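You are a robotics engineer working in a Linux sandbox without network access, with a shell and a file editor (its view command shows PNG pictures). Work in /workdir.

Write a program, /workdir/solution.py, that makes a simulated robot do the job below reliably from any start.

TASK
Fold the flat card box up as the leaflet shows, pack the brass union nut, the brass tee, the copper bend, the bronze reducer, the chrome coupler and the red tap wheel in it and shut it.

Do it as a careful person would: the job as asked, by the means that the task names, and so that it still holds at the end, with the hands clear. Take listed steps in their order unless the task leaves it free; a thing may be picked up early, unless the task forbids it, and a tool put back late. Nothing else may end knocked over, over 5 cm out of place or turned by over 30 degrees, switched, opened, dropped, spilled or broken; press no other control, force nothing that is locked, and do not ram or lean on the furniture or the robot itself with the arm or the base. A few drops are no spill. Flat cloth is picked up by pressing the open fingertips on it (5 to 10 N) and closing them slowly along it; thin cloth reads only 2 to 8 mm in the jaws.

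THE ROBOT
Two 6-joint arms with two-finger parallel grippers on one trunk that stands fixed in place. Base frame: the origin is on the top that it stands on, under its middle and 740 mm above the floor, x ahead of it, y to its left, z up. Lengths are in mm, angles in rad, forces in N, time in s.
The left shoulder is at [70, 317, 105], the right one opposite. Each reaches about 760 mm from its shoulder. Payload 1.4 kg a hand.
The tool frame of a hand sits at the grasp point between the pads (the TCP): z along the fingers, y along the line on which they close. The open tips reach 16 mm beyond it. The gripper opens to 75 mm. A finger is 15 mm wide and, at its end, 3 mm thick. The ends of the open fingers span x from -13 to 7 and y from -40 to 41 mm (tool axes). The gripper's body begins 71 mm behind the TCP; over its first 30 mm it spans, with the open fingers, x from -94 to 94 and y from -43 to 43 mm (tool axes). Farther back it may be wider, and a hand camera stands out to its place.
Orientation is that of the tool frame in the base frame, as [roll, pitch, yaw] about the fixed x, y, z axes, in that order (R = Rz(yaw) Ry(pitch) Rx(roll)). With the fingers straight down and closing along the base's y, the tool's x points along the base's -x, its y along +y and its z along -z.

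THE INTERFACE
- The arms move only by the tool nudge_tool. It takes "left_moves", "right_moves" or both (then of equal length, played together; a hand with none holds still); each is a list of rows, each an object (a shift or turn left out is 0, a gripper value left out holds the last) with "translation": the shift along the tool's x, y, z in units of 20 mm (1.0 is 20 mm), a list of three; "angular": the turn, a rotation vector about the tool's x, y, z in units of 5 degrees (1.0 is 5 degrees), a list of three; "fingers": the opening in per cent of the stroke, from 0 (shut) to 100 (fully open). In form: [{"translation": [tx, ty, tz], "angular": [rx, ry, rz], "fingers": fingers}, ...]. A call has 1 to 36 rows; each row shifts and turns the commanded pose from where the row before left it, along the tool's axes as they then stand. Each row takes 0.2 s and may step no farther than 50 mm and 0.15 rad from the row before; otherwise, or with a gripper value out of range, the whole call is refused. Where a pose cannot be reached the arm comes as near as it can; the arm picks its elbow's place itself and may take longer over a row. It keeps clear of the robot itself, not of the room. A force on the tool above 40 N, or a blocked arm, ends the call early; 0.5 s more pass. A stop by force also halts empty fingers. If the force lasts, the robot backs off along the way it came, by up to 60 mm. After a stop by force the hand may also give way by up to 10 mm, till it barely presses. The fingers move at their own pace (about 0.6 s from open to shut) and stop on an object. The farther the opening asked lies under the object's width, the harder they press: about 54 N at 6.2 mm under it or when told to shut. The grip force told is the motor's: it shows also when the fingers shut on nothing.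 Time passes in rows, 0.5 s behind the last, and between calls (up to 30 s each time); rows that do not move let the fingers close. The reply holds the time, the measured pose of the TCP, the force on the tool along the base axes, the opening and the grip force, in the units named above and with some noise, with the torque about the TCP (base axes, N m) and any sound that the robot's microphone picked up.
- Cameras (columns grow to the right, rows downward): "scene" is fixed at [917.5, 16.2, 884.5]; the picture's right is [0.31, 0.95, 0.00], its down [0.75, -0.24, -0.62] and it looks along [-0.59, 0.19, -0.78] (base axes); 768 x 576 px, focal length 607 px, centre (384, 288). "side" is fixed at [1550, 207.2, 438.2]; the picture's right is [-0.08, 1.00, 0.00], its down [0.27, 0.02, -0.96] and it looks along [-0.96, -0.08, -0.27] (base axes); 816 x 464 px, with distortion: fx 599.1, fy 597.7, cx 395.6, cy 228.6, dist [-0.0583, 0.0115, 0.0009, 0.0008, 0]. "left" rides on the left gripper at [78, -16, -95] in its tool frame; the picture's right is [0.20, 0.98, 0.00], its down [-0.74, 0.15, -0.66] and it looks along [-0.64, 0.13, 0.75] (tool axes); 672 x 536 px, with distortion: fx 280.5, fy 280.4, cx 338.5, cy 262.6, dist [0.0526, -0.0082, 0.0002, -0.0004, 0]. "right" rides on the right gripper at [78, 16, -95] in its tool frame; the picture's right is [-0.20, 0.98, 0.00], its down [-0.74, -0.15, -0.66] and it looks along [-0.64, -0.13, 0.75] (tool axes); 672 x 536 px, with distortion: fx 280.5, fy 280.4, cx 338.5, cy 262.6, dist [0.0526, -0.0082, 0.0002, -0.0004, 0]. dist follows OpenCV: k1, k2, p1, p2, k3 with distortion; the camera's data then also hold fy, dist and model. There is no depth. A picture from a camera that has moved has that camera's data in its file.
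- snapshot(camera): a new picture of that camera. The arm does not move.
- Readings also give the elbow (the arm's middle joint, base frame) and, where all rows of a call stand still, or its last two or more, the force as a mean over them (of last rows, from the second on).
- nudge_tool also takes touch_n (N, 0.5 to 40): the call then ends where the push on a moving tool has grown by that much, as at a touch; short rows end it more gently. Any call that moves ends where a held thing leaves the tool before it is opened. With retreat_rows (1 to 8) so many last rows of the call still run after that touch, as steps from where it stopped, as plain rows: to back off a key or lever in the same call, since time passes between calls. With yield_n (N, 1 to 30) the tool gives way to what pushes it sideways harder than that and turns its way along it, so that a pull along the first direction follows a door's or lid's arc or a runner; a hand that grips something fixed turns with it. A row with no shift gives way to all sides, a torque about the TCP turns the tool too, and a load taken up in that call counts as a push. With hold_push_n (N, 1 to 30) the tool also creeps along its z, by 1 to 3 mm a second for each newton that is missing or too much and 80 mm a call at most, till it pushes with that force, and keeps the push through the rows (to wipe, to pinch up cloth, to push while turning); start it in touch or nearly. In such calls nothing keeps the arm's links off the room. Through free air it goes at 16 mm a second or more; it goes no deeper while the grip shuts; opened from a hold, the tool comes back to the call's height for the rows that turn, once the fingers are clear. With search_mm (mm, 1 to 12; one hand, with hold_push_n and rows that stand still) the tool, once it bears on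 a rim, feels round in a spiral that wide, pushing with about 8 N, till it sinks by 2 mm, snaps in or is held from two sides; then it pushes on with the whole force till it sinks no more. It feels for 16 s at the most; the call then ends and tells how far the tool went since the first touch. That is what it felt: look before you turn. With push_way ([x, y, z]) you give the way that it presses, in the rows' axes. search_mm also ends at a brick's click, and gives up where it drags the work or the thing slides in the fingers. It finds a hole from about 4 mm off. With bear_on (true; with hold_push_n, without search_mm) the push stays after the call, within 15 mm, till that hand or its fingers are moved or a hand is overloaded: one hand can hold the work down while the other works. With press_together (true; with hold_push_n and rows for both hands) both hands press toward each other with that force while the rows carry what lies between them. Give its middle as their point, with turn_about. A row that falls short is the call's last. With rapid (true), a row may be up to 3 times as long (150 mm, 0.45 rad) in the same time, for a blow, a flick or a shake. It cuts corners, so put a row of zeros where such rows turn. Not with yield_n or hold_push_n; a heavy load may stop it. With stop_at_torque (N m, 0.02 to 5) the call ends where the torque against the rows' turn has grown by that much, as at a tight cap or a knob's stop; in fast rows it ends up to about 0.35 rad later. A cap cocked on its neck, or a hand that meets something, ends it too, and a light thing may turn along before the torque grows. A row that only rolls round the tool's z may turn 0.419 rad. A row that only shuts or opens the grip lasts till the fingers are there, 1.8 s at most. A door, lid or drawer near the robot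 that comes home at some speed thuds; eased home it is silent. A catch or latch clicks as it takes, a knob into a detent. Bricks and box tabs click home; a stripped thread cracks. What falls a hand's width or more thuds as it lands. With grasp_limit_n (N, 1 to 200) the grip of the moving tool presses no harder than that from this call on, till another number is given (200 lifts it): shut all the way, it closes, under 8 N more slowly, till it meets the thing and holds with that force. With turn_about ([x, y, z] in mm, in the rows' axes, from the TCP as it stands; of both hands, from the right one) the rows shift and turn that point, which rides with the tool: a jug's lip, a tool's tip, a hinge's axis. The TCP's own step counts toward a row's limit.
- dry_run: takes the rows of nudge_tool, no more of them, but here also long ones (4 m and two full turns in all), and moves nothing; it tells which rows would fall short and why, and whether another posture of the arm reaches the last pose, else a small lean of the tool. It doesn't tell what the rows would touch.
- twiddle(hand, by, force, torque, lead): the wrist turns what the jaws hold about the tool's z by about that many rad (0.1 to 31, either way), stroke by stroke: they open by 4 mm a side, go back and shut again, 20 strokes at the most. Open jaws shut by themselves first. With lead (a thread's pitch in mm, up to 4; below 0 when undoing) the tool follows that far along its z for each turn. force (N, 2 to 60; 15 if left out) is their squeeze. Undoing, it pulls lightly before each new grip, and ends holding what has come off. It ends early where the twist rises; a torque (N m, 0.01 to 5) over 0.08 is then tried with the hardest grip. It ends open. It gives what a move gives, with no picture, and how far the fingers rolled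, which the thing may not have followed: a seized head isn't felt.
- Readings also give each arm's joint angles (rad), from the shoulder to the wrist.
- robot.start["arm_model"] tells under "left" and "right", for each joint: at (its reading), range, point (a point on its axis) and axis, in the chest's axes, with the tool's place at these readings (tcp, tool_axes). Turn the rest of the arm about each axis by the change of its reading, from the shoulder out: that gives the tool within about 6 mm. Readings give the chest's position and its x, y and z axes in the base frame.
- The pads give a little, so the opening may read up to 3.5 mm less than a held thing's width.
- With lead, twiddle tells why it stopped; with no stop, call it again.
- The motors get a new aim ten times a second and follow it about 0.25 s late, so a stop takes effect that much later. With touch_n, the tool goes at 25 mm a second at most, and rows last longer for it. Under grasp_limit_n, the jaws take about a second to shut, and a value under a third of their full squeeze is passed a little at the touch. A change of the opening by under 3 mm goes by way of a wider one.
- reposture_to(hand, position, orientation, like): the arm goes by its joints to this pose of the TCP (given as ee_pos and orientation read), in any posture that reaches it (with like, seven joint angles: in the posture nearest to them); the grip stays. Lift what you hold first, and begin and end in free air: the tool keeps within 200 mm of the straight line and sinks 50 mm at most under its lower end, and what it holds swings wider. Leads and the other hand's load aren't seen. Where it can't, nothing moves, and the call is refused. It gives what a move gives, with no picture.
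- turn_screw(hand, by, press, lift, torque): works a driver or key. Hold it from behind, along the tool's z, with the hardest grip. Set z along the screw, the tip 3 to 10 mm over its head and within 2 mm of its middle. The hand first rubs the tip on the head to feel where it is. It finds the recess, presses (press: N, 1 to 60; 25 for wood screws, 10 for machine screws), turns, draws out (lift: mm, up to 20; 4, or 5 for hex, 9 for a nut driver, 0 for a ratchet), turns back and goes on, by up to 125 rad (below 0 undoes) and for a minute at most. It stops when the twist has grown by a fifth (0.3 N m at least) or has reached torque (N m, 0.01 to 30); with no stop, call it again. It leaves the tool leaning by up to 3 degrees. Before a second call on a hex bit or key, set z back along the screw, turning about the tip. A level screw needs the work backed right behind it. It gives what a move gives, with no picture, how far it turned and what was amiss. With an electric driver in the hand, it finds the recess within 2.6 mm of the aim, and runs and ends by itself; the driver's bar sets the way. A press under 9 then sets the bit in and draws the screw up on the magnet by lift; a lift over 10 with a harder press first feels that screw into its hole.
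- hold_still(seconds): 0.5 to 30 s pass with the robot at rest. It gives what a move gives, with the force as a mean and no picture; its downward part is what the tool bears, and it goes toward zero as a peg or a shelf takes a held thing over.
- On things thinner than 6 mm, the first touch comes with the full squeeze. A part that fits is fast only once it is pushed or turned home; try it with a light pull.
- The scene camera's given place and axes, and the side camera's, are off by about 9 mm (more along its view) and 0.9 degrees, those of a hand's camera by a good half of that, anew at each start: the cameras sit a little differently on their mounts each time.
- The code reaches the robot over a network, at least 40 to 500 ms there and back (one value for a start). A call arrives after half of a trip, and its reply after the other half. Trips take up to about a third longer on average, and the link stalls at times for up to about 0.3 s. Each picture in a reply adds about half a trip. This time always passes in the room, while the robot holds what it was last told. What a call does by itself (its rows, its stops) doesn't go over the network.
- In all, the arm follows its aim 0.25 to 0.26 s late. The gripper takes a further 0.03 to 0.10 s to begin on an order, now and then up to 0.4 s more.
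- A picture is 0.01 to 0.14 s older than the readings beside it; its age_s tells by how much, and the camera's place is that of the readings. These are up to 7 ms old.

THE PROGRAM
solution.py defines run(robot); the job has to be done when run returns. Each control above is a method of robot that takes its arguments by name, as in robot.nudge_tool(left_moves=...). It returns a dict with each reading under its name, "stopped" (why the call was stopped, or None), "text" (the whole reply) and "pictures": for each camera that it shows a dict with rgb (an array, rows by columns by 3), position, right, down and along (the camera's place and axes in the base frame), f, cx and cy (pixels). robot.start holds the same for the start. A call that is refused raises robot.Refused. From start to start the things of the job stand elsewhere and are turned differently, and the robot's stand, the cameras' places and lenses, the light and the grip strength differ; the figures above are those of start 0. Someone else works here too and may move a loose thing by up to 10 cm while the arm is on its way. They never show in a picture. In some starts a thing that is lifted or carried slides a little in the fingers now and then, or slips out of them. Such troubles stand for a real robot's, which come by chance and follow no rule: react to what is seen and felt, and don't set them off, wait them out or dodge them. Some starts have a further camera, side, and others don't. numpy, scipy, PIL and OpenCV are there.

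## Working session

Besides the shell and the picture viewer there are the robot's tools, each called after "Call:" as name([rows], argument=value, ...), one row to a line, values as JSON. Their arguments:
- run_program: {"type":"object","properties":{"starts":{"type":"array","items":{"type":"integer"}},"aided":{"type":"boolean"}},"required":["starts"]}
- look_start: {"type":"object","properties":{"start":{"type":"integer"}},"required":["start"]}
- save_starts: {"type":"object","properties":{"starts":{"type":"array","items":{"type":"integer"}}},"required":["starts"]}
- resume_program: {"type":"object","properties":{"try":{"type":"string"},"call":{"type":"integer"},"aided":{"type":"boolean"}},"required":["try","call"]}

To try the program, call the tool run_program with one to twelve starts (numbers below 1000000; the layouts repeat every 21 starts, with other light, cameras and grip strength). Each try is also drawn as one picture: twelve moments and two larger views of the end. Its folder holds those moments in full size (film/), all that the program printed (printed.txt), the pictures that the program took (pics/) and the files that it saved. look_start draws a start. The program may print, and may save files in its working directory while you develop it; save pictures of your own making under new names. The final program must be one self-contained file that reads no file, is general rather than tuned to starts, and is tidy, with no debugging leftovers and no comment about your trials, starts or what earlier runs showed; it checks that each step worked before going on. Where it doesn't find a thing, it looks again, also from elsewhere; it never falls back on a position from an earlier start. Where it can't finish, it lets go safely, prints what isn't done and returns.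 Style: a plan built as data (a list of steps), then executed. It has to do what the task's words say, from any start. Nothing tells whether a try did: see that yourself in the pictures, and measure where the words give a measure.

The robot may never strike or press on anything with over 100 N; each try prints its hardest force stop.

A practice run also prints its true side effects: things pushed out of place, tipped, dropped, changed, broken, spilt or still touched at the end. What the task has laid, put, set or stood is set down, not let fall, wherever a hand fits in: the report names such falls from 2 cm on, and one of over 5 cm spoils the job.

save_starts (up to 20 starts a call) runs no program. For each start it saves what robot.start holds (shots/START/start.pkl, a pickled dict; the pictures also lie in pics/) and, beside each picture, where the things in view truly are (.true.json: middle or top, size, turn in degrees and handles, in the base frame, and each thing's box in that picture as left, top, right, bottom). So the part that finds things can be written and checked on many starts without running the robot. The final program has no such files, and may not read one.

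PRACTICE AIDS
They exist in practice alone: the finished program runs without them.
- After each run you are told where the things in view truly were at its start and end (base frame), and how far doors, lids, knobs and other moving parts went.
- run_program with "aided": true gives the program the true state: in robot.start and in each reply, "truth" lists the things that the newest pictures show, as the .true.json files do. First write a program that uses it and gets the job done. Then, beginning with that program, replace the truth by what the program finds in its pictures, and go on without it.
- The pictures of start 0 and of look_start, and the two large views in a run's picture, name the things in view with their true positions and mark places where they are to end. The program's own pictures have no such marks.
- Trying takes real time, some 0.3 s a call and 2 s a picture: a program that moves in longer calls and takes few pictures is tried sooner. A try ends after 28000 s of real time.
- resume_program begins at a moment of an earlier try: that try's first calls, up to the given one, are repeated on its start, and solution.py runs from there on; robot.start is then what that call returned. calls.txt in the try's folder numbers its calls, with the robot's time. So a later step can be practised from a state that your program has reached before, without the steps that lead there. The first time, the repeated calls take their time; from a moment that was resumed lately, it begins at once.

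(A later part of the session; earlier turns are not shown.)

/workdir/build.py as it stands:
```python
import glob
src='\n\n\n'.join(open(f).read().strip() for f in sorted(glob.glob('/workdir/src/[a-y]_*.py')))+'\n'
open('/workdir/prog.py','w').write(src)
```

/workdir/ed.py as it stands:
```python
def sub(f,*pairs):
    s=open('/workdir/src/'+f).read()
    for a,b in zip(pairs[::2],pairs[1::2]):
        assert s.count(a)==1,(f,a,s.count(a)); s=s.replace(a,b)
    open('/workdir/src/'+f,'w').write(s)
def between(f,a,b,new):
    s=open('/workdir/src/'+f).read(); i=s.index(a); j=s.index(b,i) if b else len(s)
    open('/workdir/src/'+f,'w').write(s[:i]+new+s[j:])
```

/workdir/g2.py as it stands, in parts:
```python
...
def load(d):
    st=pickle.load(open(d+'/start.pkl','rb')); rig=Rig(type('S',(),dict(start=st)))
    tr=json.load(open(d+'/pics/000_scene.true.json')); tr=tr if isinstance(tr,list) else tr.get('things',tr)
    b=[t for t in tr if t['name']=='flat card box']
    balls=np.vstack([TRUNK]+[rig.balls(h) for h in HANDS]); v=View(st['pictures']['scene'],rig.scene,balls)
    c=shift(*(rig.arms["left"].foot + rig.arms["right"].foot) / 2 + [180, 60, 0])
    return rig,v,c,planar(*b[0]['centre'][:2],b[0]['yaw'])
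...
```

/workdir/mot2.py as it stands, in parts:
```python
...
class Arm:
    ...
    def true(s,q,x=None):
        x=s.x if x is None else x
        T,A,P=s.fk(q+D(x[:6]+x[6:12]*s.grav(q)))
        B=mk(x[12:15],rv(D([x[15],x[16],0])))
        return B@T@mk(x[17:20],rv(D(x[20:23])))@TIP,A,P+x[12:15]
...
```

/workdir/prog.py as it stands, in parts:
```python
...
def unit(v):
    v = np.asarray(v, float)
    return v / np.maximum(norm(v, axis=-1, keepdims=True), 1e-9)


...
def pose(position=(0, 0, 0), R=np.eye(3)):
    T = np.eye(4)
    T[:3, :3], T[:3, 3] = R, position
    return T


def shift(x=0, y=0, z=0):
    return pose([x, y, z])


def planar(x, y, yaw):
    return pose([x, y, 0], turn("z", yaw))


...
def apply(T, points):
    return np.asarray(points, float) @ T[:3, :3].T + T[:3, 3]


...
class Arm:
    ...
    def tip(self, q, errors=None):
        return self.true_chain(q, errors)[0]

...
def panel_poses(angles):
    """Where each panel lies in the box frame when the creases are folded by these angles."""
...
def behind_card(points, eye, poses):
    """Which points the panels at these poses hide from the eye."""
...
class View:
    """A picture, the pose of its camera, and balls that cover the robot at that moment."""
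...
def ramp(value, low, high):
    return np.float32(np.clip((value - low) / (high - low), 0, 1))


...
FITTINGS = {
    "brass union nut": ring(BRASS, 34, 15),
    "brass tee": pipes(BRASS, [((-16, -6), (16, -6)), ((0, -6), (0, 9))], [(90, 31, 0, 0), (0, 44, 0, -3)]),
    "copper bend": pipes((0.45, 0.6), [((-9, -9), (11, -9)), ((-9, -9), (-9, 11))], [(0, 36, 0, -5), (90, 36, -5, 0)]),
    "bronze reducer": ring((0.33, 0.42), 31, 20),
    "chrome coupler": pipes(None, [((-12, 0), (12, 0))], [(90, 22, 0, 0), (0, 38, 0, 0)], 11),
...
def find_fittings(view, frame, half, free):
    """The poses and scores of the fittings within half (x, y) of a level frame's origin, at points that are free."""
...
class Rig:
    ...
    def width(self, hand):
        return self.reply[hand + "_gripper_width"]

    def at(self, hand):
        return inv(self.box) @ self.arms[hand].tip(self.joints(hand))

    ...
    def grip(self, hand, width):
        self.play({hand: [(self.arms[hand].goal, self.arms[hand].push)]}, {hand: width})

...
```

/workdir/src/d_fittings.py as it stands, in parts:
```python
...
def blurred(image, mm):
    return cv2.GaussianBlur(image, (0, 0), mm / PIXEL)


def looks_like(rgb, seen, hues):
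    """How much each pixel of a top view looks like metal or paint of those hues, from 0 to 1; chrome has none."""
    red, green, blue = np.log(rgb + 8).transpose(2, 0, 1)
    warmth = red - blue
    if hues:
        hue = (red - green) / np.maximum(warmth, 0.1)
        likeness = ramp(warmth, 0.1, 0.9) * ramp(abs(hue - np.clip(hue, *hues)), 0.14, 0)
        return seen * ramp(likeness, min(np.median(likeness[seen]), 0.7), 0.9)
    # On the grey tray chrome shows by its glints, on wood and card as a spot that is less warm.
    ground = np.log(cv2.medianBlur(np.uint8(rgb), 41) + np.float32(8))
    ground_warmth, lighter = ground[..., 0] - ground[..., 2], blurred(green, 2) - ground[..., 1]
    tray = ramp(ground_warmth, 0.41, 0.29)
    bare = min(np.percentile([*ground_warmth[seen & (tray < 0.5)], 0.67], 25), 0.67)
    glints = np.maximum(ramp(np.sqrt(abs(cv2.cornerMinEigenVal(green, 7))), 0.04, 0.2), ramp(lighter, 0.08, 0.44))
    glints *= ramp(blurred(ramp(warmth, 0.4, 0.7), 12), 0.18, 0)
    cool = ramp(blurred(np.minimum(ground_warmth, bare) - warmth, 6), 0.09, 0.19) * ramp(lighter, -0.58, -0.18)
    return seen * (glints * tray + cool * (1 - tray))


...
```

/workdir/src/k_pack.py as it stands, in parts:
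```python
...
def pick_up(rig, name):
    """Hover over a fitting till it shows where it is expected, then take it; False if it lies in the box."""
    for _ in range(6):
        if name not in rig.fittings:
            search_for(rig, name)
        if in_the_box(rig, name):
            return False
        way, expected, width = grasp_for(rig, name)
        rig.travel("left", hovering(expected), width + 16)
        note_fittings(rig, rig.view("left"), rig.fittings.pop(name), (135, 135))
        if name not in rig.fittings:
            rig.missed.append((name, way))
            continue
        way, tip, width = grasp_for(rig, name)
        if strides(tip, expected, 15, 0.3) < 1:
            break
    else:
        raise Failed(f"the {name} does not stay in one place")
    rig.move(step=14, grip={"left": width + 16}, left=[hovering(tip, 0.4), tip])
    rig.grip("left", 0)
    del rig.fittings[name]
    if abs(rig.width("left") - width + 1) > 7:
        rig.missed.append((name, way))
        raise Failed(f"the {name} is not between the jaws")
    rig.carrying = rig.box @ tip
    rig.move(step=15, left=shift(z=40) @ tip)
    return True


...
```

```bash
cd /workdir && cat > hv.py <<'E'
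"errors of the fittings in the hover views, against a rigid fit of the others"
import pickle,glob,sys,cv2,numpy as np,os
import prog
from prog import *
np.set_printoptions(precision=1,suppress=True,linewidth=200)
TAB=planar((254.6+301.3)/2**.5,(254.6-301.3)/2**.5,45)
res={n:[] for n in FITTINGS}
for d in sorted(glob.glob('runs/08[238]_start*')):
    L,R=pickle.load(open(d+'/log.pkl','rb')); M=pickle.load(open(d+'/marks.pkl','rb'))
    if 22 not in M: continue
    table=pickle.loads(M[22])[0]['table']
    for s,name in zip(range(22,25),FITTINGS):
        I=[i for i,l in enumerate(L) if l['cam']=='left' and l.get('step')==s and (inv(l['box'])@l['pose'])[0,3]>200]
        if not I: continue
        l=L[I[0]]; p=dict(l['pic']); p['rgb']=cv2.imread(d+'/views/%03d.png'%I[0])[:,:,::-1]
        v=View(p,l['pose'],l['balls']); true={n:table@inv(TAB)@planar(*t['centre'][:2],t['yaw']) for n,t in l['truth'].items() if n in FITTINGS}
        if name not in true: continue
        F=find_fittings(v,true[name],(135,135),lambda P:np.ones(len(P),bool))
        h=unit(l['pose'][:3,2]*[1,1,0]-l['pose'][:3,1]*[1,1,0]); A=np.array([h[:2],[-h[1],h[0]]])
        E={n:A@(F[n][0]-true[n])[:2,3] for n in F if n in true}; E={n:e for n,e in E.items() if norm(e)<25}
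        if name in E and len(E)>2:
            e=E[name]-np.median([x for n,x in E.items() if n!=name],0); res[name].append([*e,F[name][1]])
            if name=='brass union nut' and len(sys.argv)>1: print(d[5:],e,'%.2f'%F[name][1])
for n,r in res.items():
    if r: r=np.array(r); print(n,len(r),'mean',r[:,:2].mean(0),'sd',r[:,:2].std(0),'max',abs(r[:,:2]).max(0),'q min %.2f mean %.2f'%(r[:,2].min(),r[:,2].mean()))
E
python3 hv.py 1
```

```text
082_start1008 [1.5 0.5] 0.86
082_start1012 [-3.1  0.4] 0.62
082_start1014 [ 1.  -0.1] 0.90
082_start1020 [-1.3 -1.5] 0.77
082_start1023 [ 0.1 -1.4] 0.65
082_start1024 [-4.1 -0.6] 0.52
082_start1026 [-1.1 -0.3] 0.79
082_start1027 [-3.  -0.2] 0.65
083_start2017 [-0.6 -1. ] 0.80
083_start2023 [-4.8  0.4] 0.59
083_start2024 [-1.5  0.1] 0.66
083_start2027 [ 1.4 -0.2] 0.88
088_start2021 [-3.6 -0.8] 0.54
088_start2024 [-2.4 -0.6] 0.63
088_start2026 [0.4 0.3] 0.85
088_start3042 [1.3 1.9] 0.74
088_start3052 [-4.5  0.5] 0.55
088_start3084 [-1.2 -0.3] 0.77
brass union nut 18 mean [-1.4 -0.2] sd [2.  0.8] max [4.8 1.9] q min 0.52 mean 0.71
brass tee 24 mean [ 1.4 -0.1] sd [1.  1.7] max [4.  2.7] q min 0.68 mean 0.79
copper bend 17 mean [0.2 0.3] sd [2.6 1.3] max [8.7 2.6] q min 0.65 mean 0.77
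```

```bash
cd /workdir && cat > /tmp/e.py <<'E'
import sys; sys.path.insert(0,'/workdir')
from ed import *
sub('d_fittings.py','''        return seen * ramp(likeness, min(np.median(likeness[seen]), 0.7), 0.9)
''','''        likeness = seen * ramp(likeness, min(np.median(likeness[seen]), 0.7), 0.9)
        glare = seen * ramp(rgb[..., :2].min(2), 225, 245) * ramp(blurred(likeness, 6), 0.08, 0.25)
        return np.maximum(likeness, glare)
''')
E
cp src/d_fittings.py /tmp/d_fittings_old.py; python3 /tmp/e.py && python3 build.py && python3 hv.py 1; ls c2.py f[0-9].py 2>/dev/null
```

```text
082_start1008 [1.5 0.5] 0.91
082_start1012 [-1.6  0.4] 0.86
082_start1014 [1.1 2. ] 0.90
082_start1020 [-0.2 -0.4] 0.89
082_start1023 [ 0.1 -1.4] 0.65
082_start1024 [-2.1 -0.9] 0.71
082_start1026 [-1.1 -0.3] 0.90
082_start1027 [-0.9 -0.2] 0.71
083_start2017 [ 0.6 -0.1] 0.90
083_start2023 [-0.8 -1. ] 0.79
083_start2024 [-0.5  1.2] 0.90
083_start2027 [ 1.4 -0.2] 0.90
088_start2021 [ 1.1 -1.4] 0.75
088_start2024 [-1.5  0.5] 0.92
088_start2026 [0.4 0.3] 0.85
088_start3042 [1.3 1.9] 0.75
088_start3052 [-3.5 -1.5] 0.78
088_start3084 [-1.2 -0.3] 0.86
brass union nut 18 mean [-0.3 -0. ] sd [1.4 1. ] max [3.5 2. ] q min 0.65 mean 0.83
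brass tee 24 mean [ 1.4 -0.2] sd [1.  1.5] max [3.3 2.7] q min 0.76 mean 0.87
copper bend 17 mean [0.2 0.3] sd [2.6 1. ] max [8.7 2.4] q min 0.74 mean 0.82
c2.py
f1.py
f2.py
f3.py
f4.py
f5.py
f6.py
f7.py
f8.py
f9.py
```

```bash
cd /workdir && cat > iv.py <<'E'
"all fittings in the in-box and scene views: hits, misses, false finds"
import pickle,glob,sys,cv2,numpy as np,os,importlib,collections
prog=importlib.import_module(sys.argv[1]); globals().update({k:v for k,v in vars(prog).items() if not k.startswith('__')})
TAB=planar((254.6+301.3)/2**.5,(254.6-301.3)/2**.5,45)
C=collections.defaultdict(list)
for d in sorted(glob.glob('runs/08[238]_start*')):
    L,R=pickle.load(open(d+'/log.pkl','rb')); M=pickle.load(open(d+'/marks.pkl','rb'))
    if 22 not in M: continue
    table=pickle.loads(M[22])[0]['table']; first=True
    for i,l in enumerate(L[:-1]):
        if not l.get('step') or not 22<=l['step']<=28: continue
        eye=(inv(l['box'])@l['pose'])[:3,3]
        inbox=l['cam']=='left' and abs(l['r']['left_gripper_width']-62)<1.5 and abs(eye[0])<60 and l['step'] in(22,24,26,28)
        scene=l['cam']=='scene' and first
        if not(inbox or scene): continue
        first&=not scene
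        p=dict(l['pic']); p['rgb']=cv2.imread(d+'/views/%03d.png'%i)[:,:,::-1]
        rig=Rig.__new__(Rig); rig.box=L[i+1]['box']; rig.table=table; rig.angles=l['angles']; rig.fittings={}
        v=View(p,l['pose'],l['balls']); eye=apply(inv(rig.box),v.pose[:3,3]); poses=panel_poses(rig.angles)
        free=lambda P:(apply(inv(rig.table),P)[:,1]>5)&~behind_card(apply(inv(rig.box),P),eye,poses)
        F=find_fittings(v,*((rig.box,(96,66)) if inbox else (table@shift(190,185),(350,185))),free)
        true={n:table@inv(TAB)@planar(*t['centre'][:2],t['yaw']) for n,t in {**l['known'],**l['truth']}.items() if n in FITTINGS}
        for n in FITTINGS:
            there=n in true and (scene or (abs((inv(rig.box)@true[n])[:2,3])<[100,70]).all())
            k='in' if inbox else 'sc'
            if n in F:
                ok=there and norm((F[n][0]-true[n])[:2,3])<22; C[k,n,'hit' if ok else 'false'].append(F[n][1])
                if not ok: print('false',d[5:],i,n,'%.2f'%F[n][1])
            elif there: C[k,n,'miss'].append(0)
for k in sorted(C): print(*k,len(C[k]),'%.2f %.2f'%(min(C[k]),np.mean(C[k])),end=' | ' if k[2]!='miss' else '\n')
E
(python3 iv.py prog_084 > /tmp/a.txt &  python3 iv.py prog > /tmp/b.txt; wait); cat /tmp/a.txt; echo; echo; cat /tmp/b.txt
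```

```text
false 082_start1022 84 brass union nut 0.92
false 082_start1022 84 brass tee 0.86
false 082_start1022 84 copper bend 0.70
false 082_start1022 84 bronze reducer 0.85
false 082_start1022 84 chrome coupler 0.84
false 082_start1022 84 red tap wheel 0.74
false 082_start1022 89 brass union nut 0.84
false 082_start1022 100 brass union nut 0.83
false 082_start1022 100 brass tee 0.84
false 082_start1022 100 copper bend 0.66
false 082_start1022 110 brass union nut 0.81
false 082_start1022 110 brass tee 0.81
false 082_start1022 110 copper bend 0.66
false 082_start1022 110 bronze reducer 0.64
false 082_start1022 110 chrome coupler 0.69
false 082_start1022 116 brass union nut 0.83
false 082_start1022 116 brass tee 0.81
false 082_start1022 116 copper bend 0.56
false 082_start1022 116 bronze reducer 0.68
false 082_start1022 116 chrome coupler 0.73
false 082_start1022 116 red tap wheel 0.81
false 088_start3038 91 bronze reducer 0.39
in brass tee false 3 0.81 0.82 | in brass tee hit 73 0.40 0.77 | in brass union nut false 4 0.81 0.83 | in brass union nut hit 96 0.44 0.78 | in brass union nut miss 1 0.00 0.00
in bronze reducer false 3 0.39 0.57 | in bronze reducer hit 49 0.55 0.68 | in chrome coupler false 2 0.69 0.71 | in chrome coupler hit 49 0.47 0.65 | in copper bend false 3 0.56 0.62 | in copper bend hit 73 0.49 0.68 | in red tap wheel false 1 0.81 0.81 | in red tap wheel hit 24 0.42 0.74 | in red tap wheel miss 1 0.00 0.00
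sc brass tee false 1 0.86 0.86 | sc brass tee hit 25 0.62 0.81 | sc brass union nut false 1 0.92 0.92 | sc brass union nut hit 25 0.60 0.83 | sc bronze reducer false 1 0.85 0.85 | sc bronze reducer hit 25 0.42 0.71 | sc chrome coupler false 1 0.84 0.84 | sc chrome coupler hit 25 0.66 0.77 | sc copper bend false 1 0.70 0.70 | sc copper bend hit 25 0.59 0.81 | sc red tap wheel false 1 0.74 0.74 | sc red tap wheel hit 25 0.62 0.80 | 

false 082_start1022 84 brass union nut 0.92
false 082_start1022 84 brass tee 0.90
false 082_start1022 84 copper bend 0.70
false 082_start1022 84 bronze reducer 0.85
false 082_start1022 84 chrome coupler 0.84
false 082_start1022 84 red tap wheel 0.72
false 082_start1022 89 brass union nut 0.87
false 082_start1022 100 brass union nut 0.84
false 082_start1022 100 brass tee 0.87
false 082_start1022 100 copper bend 0.69
false 082_start1022 110 brass union nut 0.84
false 082_start1022 110 brass tee 0.86
false 082_start1022 110 copper bend 0.70
false 082_start1022 110 bronze reducer 0.67
false 082_start1022 110 chrome coupler 0.69
false 082_start1022 116 brass union nut 0.83
false 082_start1022 116 brass tee 0.83
false 082_start1022 116 copper bend 0.58
false 082_start1022 116 bronze reducer 0.68
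false 082_start1022 116 chrome coupler 0.73
false 082_start1022 116 red tap wheel 0.80
false 088_start3038 91 bronze reducer 0.39
in brass tee false 3 0.83 0.85 | in brass tee hit 73 0.49 0.86 | in brass union nut false 4 0.83 0.85 | in brass union nut hit 96 0.65 0.82 | in brass union nut miss 1 0.00 0.00
in bronze reducer false 3 0.39 0.58 | in bronze reducer hit 49 0.59 0.71 | in chrome coupler false 2 0.69 0.71 | in chrome coupler hit 49 0.47 0.65 | in copper bend false 3 0.58 0.66 | in copper bend hit 73 0.60 0.73 | in red tap wheel false 1 0.80 0.80 | in red tap wheel hit 24 0.42 0.73 | in red tap wheel miss 1 0.00 0.00
sc brass tee false 1 0.90 0.90 | sc brass tee hit 25 0.62 0.84 | sc brass union nut false 1 0.92 0.92 | sc brass union nut hit 25 0.61 0.83 | sc bronze reducer false 1 0.85 0.85 | sc bronze reducer hit 25 0.42 0.71 | sc chrome coupler false 1 0.84 0.84 | sc chrome coupler hit 25 0.66 0.77 | sc copper bend false 1 0.70 0.70 | sc copper bend hit 25 0.60 0.82 | sc red tap wheel false 1 0.72 0.72 | sc red tap wheel hit 25 0.61 0.79 | 
```

```bash
cd /workdir && cat > /tmp/e.py <<'E'
import sys; sys.path.insert(0,'/workdir')
from ed import *
sub('k_pack.py','''    rig.grip("left", 0)
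    del rig.fittings[name]
    if abs(rig.width("left") - width + 1) > 7:
        rig.missed.append((name, way))
''','''    del rig.fittings[name]
    if rig.at("left")[2, 3] < tip[2, 3] + 11:
        rig.grip("left", 0)
    if abs(rig.width("left") - width + 1) > 7:
        rig.missed.append((name, way))
''')
E
python3 /tmp/e.py && python3 build.py; sed -n '/STEP 4 /,/STEP 5 /p' runs/088_start2024/dev.txt | cut -c1-160; sed -n '/STEP 12 /,/STEP 13 /p' runs/088_start3054/dev.txt | cut -c1-160; cat src/g_look.py src/h_walls.py
```

```text
STEP 4 raise the right side call 114 t 167 real 355 mem 304
   view 33 l true (-48.8 30.5 -2.0) ls=
   view 34 r true (-48.8 30.5 -2.0) ls=
     find_box (-58.6 30.5 -1.7) q0.45 0.1s
Trouble in the step 'raise the right side': the left hand is stuck.
   view 35 l true (-50.2 30.5 -2.0) ls=
     find_box (-63.1 30.2 -1.9) q0.50 0.1s
     find_angle right side 0 q0.60 0.2s
   view 36 l true (-50.2 30.5 -2.0) ls=
     find_box (-62.1 30.6 -1.9) q0.32 0.1s
     find_box (-61.7 30.6 -1.9) q0.32 0.3s
     find_angle right side 0 q0.39 0.4s
   view 37 s true (-50.2 30.5 -2.0) ls=
     find_box (-61.5 31.6 -1.9) q0.37 0.2s
     find_angle right side 0 q0.53 0.5s
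  CHECK False rs 0/0.1
   view 38 l true (-50.2 30.5 -2.0) ls=
   view 39 r true (-50.2 30.5 -2.0) ls=
     find_box (-60.0 32.1 -2.0) q0.47 0.1s
   view 40 l true (-48.8 31.9 -2.0) ls=
     find_box (-59.0 32.0 -1.5) q0.46 0.1s
     find_angle right side 80 q0.46 0.2s
  CHECK True rs 80/77.1
STEP 5 fold in the right back ear call 152 t 232 real 490 mem 327
STEP 12 fold the wall's top over call 220 t 350 real 652 mem 305
  !! 227 stopped in row 14 (right hand): the held thing left the tool; the commanded pose is now the measured one
   view 43 r true (-53.8 31.2 -1.0) lbe
     find_box (-54.2 32.8 -1.0) q0.58 0.0s
     find_angle front wall 42 q0.39 0.2s
     find_angle wall top 52 q0.08 0.1s
   view 44 r true (-53.8 31.2 -1.0) lbe
     find_box (-54.2 32.8 -1.2) q0.58 0.1s
     find_angle front wall 40 q0.41 0.4s
     find_angle wall top 52 q0.13 0.2s
   view 45 s true (-53.8 31.2 -1.0) lbe
     find_box (-54.2 32.8 -1.2) q0.52 0.1s
     find_angle front wall 42 q0.44 0.6s
     find_angle wall top 52 q0.15 0.4s
  CHECK False fw 42/None wt 52/None
Not yet done: fold the wall's top over.
  !! 242 stopped in row 3 (right hand): the held thing left the tool; the commanded pose is now the measured one
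   view 46 r true (-53.8 31.2 -1.0) lbe
     find_box (-53.2 31.8 -0.9) q0.57 0.0s
     find_angle front wall 44 q0.38 0.2s
     find_angle wall top 52 q0.13 0.1s
   view 47 r true (-53.8 31.2 -1.0) lbe
     find_box (-53.2 31.8 -1.0) q0.56 0.1s
     find_angle front wall 42 q0.42 0.4s
     find_angle wall top 52 q0.12 0.2s
   view 48 s true (-53.8 31.2 -1.0) lbe
     find_box (-53.2 32.3 -1.0) q0.51 0.1s
     find_angle front wall 40 q0.43 0.5s
     find_angle wall top 52 q0.11 0.4s
  CHECK False fw 40/None wt 52/None
Not yet done: fold the wall's top over.
  !! 259 stopped in row 5 (right hand): the held thing left the tool; the commanded pose is now the measured one
   view 49 r true (-53.8 31.2 -1.0) lbe
     find_box (-53.7 31.3 -1.2) q0.58 0.0s
     find_angle front wall 42 q0.39 0.2s
     find_angle wall top 54 q0.15 0.1s
   view 50 r true (-53.8 31.2 -1.0) lbe
     find_box (-53.2 31.3 -1.2) q0.58 0.1s
     find_angle front wall 42 q0.41 0.4s
     find_angle wall top 54 q0.15 0.3s
   view 51 s true (-53.8 31.2 -1.0) lbe
     find_box (-54.2 32.3 -1.5) q0.51 0.1s
     find_angle front wall 38 q0.42 0.6s
     find_angle wall top 50 q0.22 0.4s
  CHECK True fw 38/None wt 50/None
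STEP 13 fold the inner wall down call 272 t 434 real 783 mem 305
# ---------------------------------------------------------------- keeping track of the box

PINCH = pose([-20, -65.8, 12], upright(0))
WALLS = ("floor", "left side", "right side", "front wall", "left back ear", "right back ear")
LOOKOUTS = {
    "left flank": ("right", pose([-150, 0, 95], upright(0, 15))),
    "left corner": ("right", pose([-160, -90, 85], upright(25, 15))),
    "right flank": ("left", pose([150, 0, 95], upright(-175, 15))),
    "right corner": ("left", pose([170, 110, 110], upright(-130, 15))),
    "by the lid": ("left", pose([190, 190, 150], upright(-165, 25))),
}


def firm_panels(angles):
    """The panels whose places are sure: those that still lie flat, and the walls once they are locked."""
    locked = angles.get("inner wall", 0) > 80
    return [name for name, T in panel_poses(angles).items() if np.allclose(T, np.eye(4)) or locked and name in WALLS]


def locate(rig, views):
    """Correct the box frame by these views, if they show it well; whether they show it at all."""
    firm = firm_panels(rig.angles)
    frame, quality = find_box(views, rig.box, rig.angles, 6, 2, firm)
    if quality < 0.35:
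        moved, better = find_box(views, rig.box, rig.angles, 40 if rig.holder else 112, 20, firm)
        if better > max(quality + 0.08, 0.2):
            frame, quality = moved, better
    if quality > 0.2:
        rig.box = frame
    if rig.pinching:
        jaws = rig.at("right")
        rig.box = rig.box @ planar(*jaws[:2, 3], wrap(yaw_of(jaws), 180)) @ shift(-jaws[0, 3], -PINCH[1, 3])
    return quality > 0.15


def keep_track(rig, cameras):
    """Correct the box frame by these cameras where they are; if they do not show the box, search for it."""
    if not locate(rig, [rig.view(camera) for camera in cameras]):
        search_from_afar(rig)


def look_from(rig, place):
    """A view by a camera where it is, or from a lookout if there is room for the hand."""
    if place in LOOKOUTS:
        place, goal = LOOKOUTS[place]
        if rig.crowding(place, [rig.arms[place].solve(rig.box @ goal)[0]], rig.width(place)) < 100:
            rig.travel(place, goal, rig.width(place))
    return rig.view(place)


def creases_stand(rig, rounds, creases):
    """Whether each crease, given as (least, usual, most) angle, shows within its bounds.

    Each round adds the views from one or more places, till they show that it is so.
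    """
    rig.angles.update({name: usual for name, (_, usual, _) in creases.items()})
    views = []
    for places in rounds:
        views += [look_from(rig, place) for place in places.split(", ")]
        good = locate(rig, views)
        for name, (least, usual, most) in creases.items():
            angle, quality = find_angle(views, rig.box, rig.angles, name, usual)
            if quality > 0.2:
                rig.angles[name] = angle
            good &= quality > 0.2 and least <= angle <= most
        if good:
            return True
    return False
# ---------------------------------------------------------------- folding the walls

SIGN = {"left": -1, "right": 1}
FRONT_HINGE = np.array([0, -69.2, CARD / 2])


def rays(way, angle):
    """For a panel that lay flat toward way and is raised by angle: the way out along it, and its inner normal."""
    return cos(angle) * compass(way) + sin(angle) * UP, cos(angle) * UP - sin(angle) * compass(way)


def let_go_of_card(rig):
    if rig.pinching:
        rig.move(grip={"right": 32}, right=pose([*rig.at("right")[:2, 3], PINCH[2, 3]], PINCH[:3, :3]))
    if rig.holder:
        rig.lift_off(rig.holder, 70)
    rig.holder, rig.pinching = None, False


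def hold_down(rig, hand, place, R, force):
    """Press shut fingers on the card at the table's edge, so that the other hand can work on it."""
    spot = pose([*place, CARD], R)
    if rig.holder == hand:
        way = [rig.aim(hand), shift(z=12) @ rig.aim(hand), shift(z=12) @ spot]
    else:
        if rig.holder:
            other = rig.holder
            let_go_of_card(rig)
            rig.travel(other, LOOKOUTS[OTHER[other] + " flank"][1], 0)
        rig.travel(hand, shift(z=65) @ spot, 0)
        if not locate(rig, [rig.view(h) for h in HANDS]) or not at_edge(rig, 2.5):
            bring_to_edge(rig)
            rig.travel(hand, shift(z=65) @ spot, 0)
        way = [shift(z=3) @ spot]
    rig.move(**{hand: way + [(spot, -force * UP)]})
    rig.holder = hand


def raise_side(rig, side):
    """Get a finger under the overhanging end of a side and fold it well past upright, since it springs back."""
    s, hand, way, opening = SIGN[side], OTHER[side], 90 - 90 * SIGN[side], 38

    def stage(angle):
        slant = np.clip(angle, 45, 85)
        (out, normal), (shaft, across) = rays(way, angle), rays(way, slant)
        tip = np.array([s * 96.5, np.interp(angle, [20, 90], [-58, -45]), CARD / 2])
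        tip += 45 * out - 22 * shaft if angle <= 45 else np.interp(angle, [45, 90, 135], [23, 27, 32]) * out
        tip -= np.interp(angle, [90, 135], [1.5, 3]) * normal
        push = normal * np.interp(angle, [0, 5, 10, 20, 45, 80, 95, 135], [0, 2, 3.5, 4, 4, 5, 6.5, 7.5])
        push -= out * np.interp(angle, [0, 5, 10, 20, 30, 45, 90, 135], [0, 3, 5, 4, 2.5, 0, 0, -3])
        R = leaning(-90, way + 180, 90 - slant) @ turn("y", -22 if s > 0 else -5)
        return pose(tip + across * opening / 2, R), push

    hold_down(rig, side, (-15 * s, 10), leaning(-80, 0, 33) if s > 0 else leaning(-90, -140, 33), 24)
    first = max(rig.angles.get(side + " side", 0) - 15, 0)
    start = stage(first)[0]
    entry = start @ shift(z=-45) if first else shift(x=30 * s) @ start
    rig.travel(hand, shift(20 * s, -5, 55) @ entry, opening)
    rig.move(step=15, **{hand: [entry, start]})
    rig.move(step=7, **{hand: [start] + [stage(a) for a in (3, 5, 8, *range(10, 46, 5)) if a > first]})
    rig.follow(hand, [stage(a) for a in (45, 65, 85, 105, 120, 132, 141, 141) if a > first], 10, 4)
    rig.wait(1.5)
    rig.move(step=12, **{hand: [stage(a)[0] for a in (115, 95, 80)] + [stage(80)[0] @ shift(z=-45)]})


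def fold_ear(rig, side, end):
    """Sweep an ear of a raised side inward with shut fingers; end is -1 at the front and 1 at the back."""
    s, hand = SIGN[side], OTHER[side]

    def stage(angle, height=None):
        R, radius, stand_off, low = leaning(90 * end, 0, np.interp(angle, [30, 90], [27, 8])), 35, 7, 16
        force = np.interp(angle, [-20, 0, 20, 90, 150, 170], [0, 2, 1.5, 1, 1.5, 2.5])
        if s > 0:
            pitch = np.interp(angle, [90, 160], [38, 15]) if end > 0 else 20
            R = leaning(-90, 180, np.interp(angle, [40, 110], [30, 0])) @ turn("y", -pitch)
            radius = 37 if end > 0 else np.interp(angle, [40, 110], [44, 38])
            stand_off = np.interp(angle, [40, 90, 130], [7, 10 if end > 0 else 13, 8.5])
            low = 16 if end > 0 else np.interp(angle, [40, 90], [16, 22])
        out, normal = np.array([[-sin(angle), cos(angle), 0], [-cos(angle), -sin(angle), 0]]) * [s, end, 1]
        hinge = np.array([s * np.interp(angle, [0, 90, 150], [96, 99, 102]), 65.8 * end, height or low])
        return pose(hinge + radius * out - stand_off * normal, R), force * normal

    if rig.holder != side or rig.aim(side)[1, 3] > 12 or abs(rig.aim(side)[0, 3] + 15) < 8:
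        hold_down(rig, side, *(((-45, 0), leaning(-80, 0, 30)) if s > 0 else ((10, 10), leaning(-90, -140, 30))), 19)
    first = max(rig.angles.get(f"{side} {'back' if end > 0 else 'front'} ear", 0) - 40, -40)
    rig.travel(hand, stage(first, 75)[0], 0)
    rig.move(step=25, **{hand: stage(first)[0]})
    last = 160 + 20 * end
    rig.follow(hand, [stage(a) for a in (*range(-20, last + 1, 20), last) if a > first], 10, 3)
    rig.wait(1)
    back = [stage(135), stage(110), stage(100, 70)] if end > 0 else [stage(105), stage(95, 70)]
    rig.move(step=15, **{hand: [T for T, _ in back]})


def straighten_side(rig, side):
    """Push a side back up that has leant outward while its ears were folded."""
    s, hand = SIGN[side], OTHER[side]
    R = leaning(-90, 180, 6) @ turn("y", -20) if s > 0 else leaning(-90, 0, 8)
    rig.travel(hand, pose([135 * s, 0, 70], R), 0)
    rig.move(step=20, **{hand: [pose([x * s, 0, z], R) for x, z in ((135, 25), (105, 25), (135, 70))]})


def raise_front(rig):
    """Get shut fingers under the overhanging front panels and swing them up about the floor's crease."""
    def stage(angle):
        (out, normal), (shaft, across) = rays(-90, angle), rays(-90, np.interp(angle, [40, 90], [40, 80]))
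        tip = FRONT_HINGE + [-10, 0, 0] + (93 * out - 22 * shaft if angle <= 40 else 71 * out) - 1.5 * normal - 4 * across
        push = normal * np.interp(angle, [0, 5, 15, 25, 90], [0, 2, 3.5, 2.5, 3.5])
        push -= out * np.interp(angle, [0, 5, 15, 30, 40], [0, 2, 3, 1, 0])
        return pose(tip, pointing([np.interp(angle, [40, 90], [0.55, 0.15]), 0, 0] - shaft, across)), push

    rig.travel("right", pose([-170, -120, 110], leaning(-60, 30, 20)), 0)
    hold_down(rig, "left", (5, 22), leaning(-150, -90, 38), 24)
    start = stage(0)[0]
    rig.travel("right", shift(0, -45, 40) @ start, 0)
    rig.move(step=18, right=[shift(y=-40) @ start, start])
    rig.move(step=9, right=[stage(a) for a in (3, 5, 8, *range(10, 40, 5), *range(40, 91, 10))])
    rig.wait(1)
    rig.move(step=20, right=[stage(70)[0], shift(0, -45, 10) @ stage(45)[0]])


def hold_back_wall(rig):
    if rig.holder != "left" or rig.aim("left")[1, 3] < 80:
        hold_down(rig, "left", (0, 95), leaning(-125, -90, 35), 20)


def crease_wall_top(rig):
    """Slip the jaws over the raised panels down to the wall's top crease, and roll them to break it."""
    def stage(wall, slant, force=0, back=None):
        (out, normal), (shaft, across) = rays(-90, wall), rays(-90, slant)
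        tip = FRONT_HINGE + [-30, 0, 0] + 43 * out + (1.5 * normal - 3 * across if back is None else back * shaft)
        return pose(tip, leaning(0, 90, 90 - slant) @ turn("y", -np.interp(slant, [45, 100], [25, 0]))), -force * normal

    hold_back_wall(rig)
    wall = rig.angles["front wall"]
    slant = wall + rig.angles.get("wall top", 0)
    rig.travel("right", shift(z=-12) @ stage(wall, slant, back=80)[0], 50)
    rig.move(step=15, right=[stage(wall, slant, back=70), stage(wall, slant, back=0)])
    rig.grip("right", 6)
    for stages in ([(45, 65, 4), (35, 85, 6)], [(28, 110, 6), (26, 130, 6)]):
        rig.move(step=6, angle=0.06, right=[stage(*s) for s in stages])
        rig.wait(1.5)
    rig.move(step=10, right=[stage(35, 115, 2), stage(45, 105)])
    rig.move(step=15, grip={"right": 42}, right=stage(45, 105, back=60))


def astride_front(opening, height, force=0, lean=0):
    """The outer finger lies against the upright front wall with its tip at that height, the other is inside."""
    R = leaning(0, 90, lean)
    return pose([-10, -70.7, height] + R[:, 1] * opening / 2, R), np.array([0, 1.0, -force])


def roll_inner_wall(rig):
    """Bring the front wall upright and the inner wall over the ears, so that the jaws end astride them."""
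    R = leaning(0, 90, 15)

    def stage(slant, wall, force):
        out, normal = rays(-90, slant)
        tip = FRONT_HINGE + [-10, 0, 0] + 45.1 * rays(-90, wall)[0] + 41.7 * out - 1.5 * normal
        return pose(tip - R[:, 1] * 25, R), force * normal

    if rig.angles.get("inner wall", 0) < 15:
        way = [stage(*s) for s in ((95, 42, 0), (115, 58, 1.4), (138, 70, 2.2), (156, 78, 3), (170, 84, 5))]
    else:
        way = [(about(FRONT_HINGE, turn("x", tilt)) @ astride_front(44, 40, 0, 30 - tilt / 2)[0], NO_PUSH)
               for tilt in (50, 35, 20, 0)]
    rig.travel("right", shift(0, -25, 50) @ way[0][0], 44)
    rig.move(right=shift(y=-25) @ way[0][0])
    rig.move(step=6, right=way + [astride_front(44, 35, 9, 12)])


def fold_inner_wall(rig):
    """Press the inner wall down over the ears with one finger and pinch it to the front wall."""
    hold_back_wall(rig)
    roll_inner_wall(rig)
    for force in (17, 20, 23, 26, 26):
        # The wall drags the ears inward, where they prop it up; they spring back when it is eased.
        rig.move(step=5, grip={"right": 48}, right=astride_front(48, 42, 0, 27))
        rig.move(grip={"right": 41}, right=astride_front(41, 42, 0, 27))
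        rig.move(step=6, right=astride_front(41, 35, 9, 15))
        rig.move(step=3, grip={"right": 8}, squeeze=14, right=astride_front(36, 31, force, 15))
        rig.wait(1.5)
        if rig.at("right")[2, 3] < 25:
            rig.angles["inner wall"] = 30
            rig.move(step=5, right=astride_front(26, 8, 10, 15))
            if rig.width("right") < 31:
                break
    else:
        raise Failed("the inner wall does not give way")
    for _ in range(3):
        opening = rig.width("right") + 6
        rig.move(angle=0.08, grip={"right": opening}, squeeze=FULL_SQUEEZE, right=astride_front(opening - 2, 6, 5))
        rig.move(step=4, grip={"right": 8}, right=astride_front(16, 5, 8, 5))
        rig.wait(1)
        if rig.width("right") < 13:
            break


def inner_wall_down(rig):
    _, y, z = rig.at("right")[:3, 3]
    if z > 18 or y < -72 or not 7 < rig.width("right") < 13:
        return False
    rig.angles.update({"front wall": 89, "wall top": 80, "inner wall": 98, "left side": 88, "right side": 88,
                       "left front ear": 90, "right front ear": 90})
    return True


def seat_tabs(rig):
    """Drag the pinched inner wall down till its tabs catch in the slots, then press them home from above."""
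    hold_back_wall(rig)
    if rig.at("right")[2, 3] > 30:
        rig.travel("right", astride_front(26, 68)[0], 38)
        rig.move(step=15, right=astride_front(26, 6)[0])
        rig.move(step=4, grip={"right": 8}, right=astride_front(12, 5, 4))
    rig.grip("right", 18)
    rig.move(step=10, right=astride_front(11, 22))
    rig.grip("right", 8)
    rig.move(right=astride_front(10, 17, 26))
    rig.wait(1.5)
    rig.move(right=astride_front(10, 14, 4))
    rig.grip("right", 30)
    rig.move(step=20, right=astride_front(26, 68)[0])
    on_top = pose([-10, -61.5, 48], upright(-90, 5))
    rig.move(angle=0.14, right=shift(z=20) @ on_top)
    rig.move(step=6, right=[shift(z=3) @ on_top, (on_top, -20 * UP)])
    rig.wait(0.5)
    rig.move(right=[on_top, shift(z=20) @ on_top])


def tabs_clicked(rig):
    return rig.sounds.count("click") >= 2


def front_locked(rig):
    return creases_stand(rig, ["left corner", "left flank", "scene"], {"front wall": (80, 89, 100)}) and tabs_clicked(rig)
```

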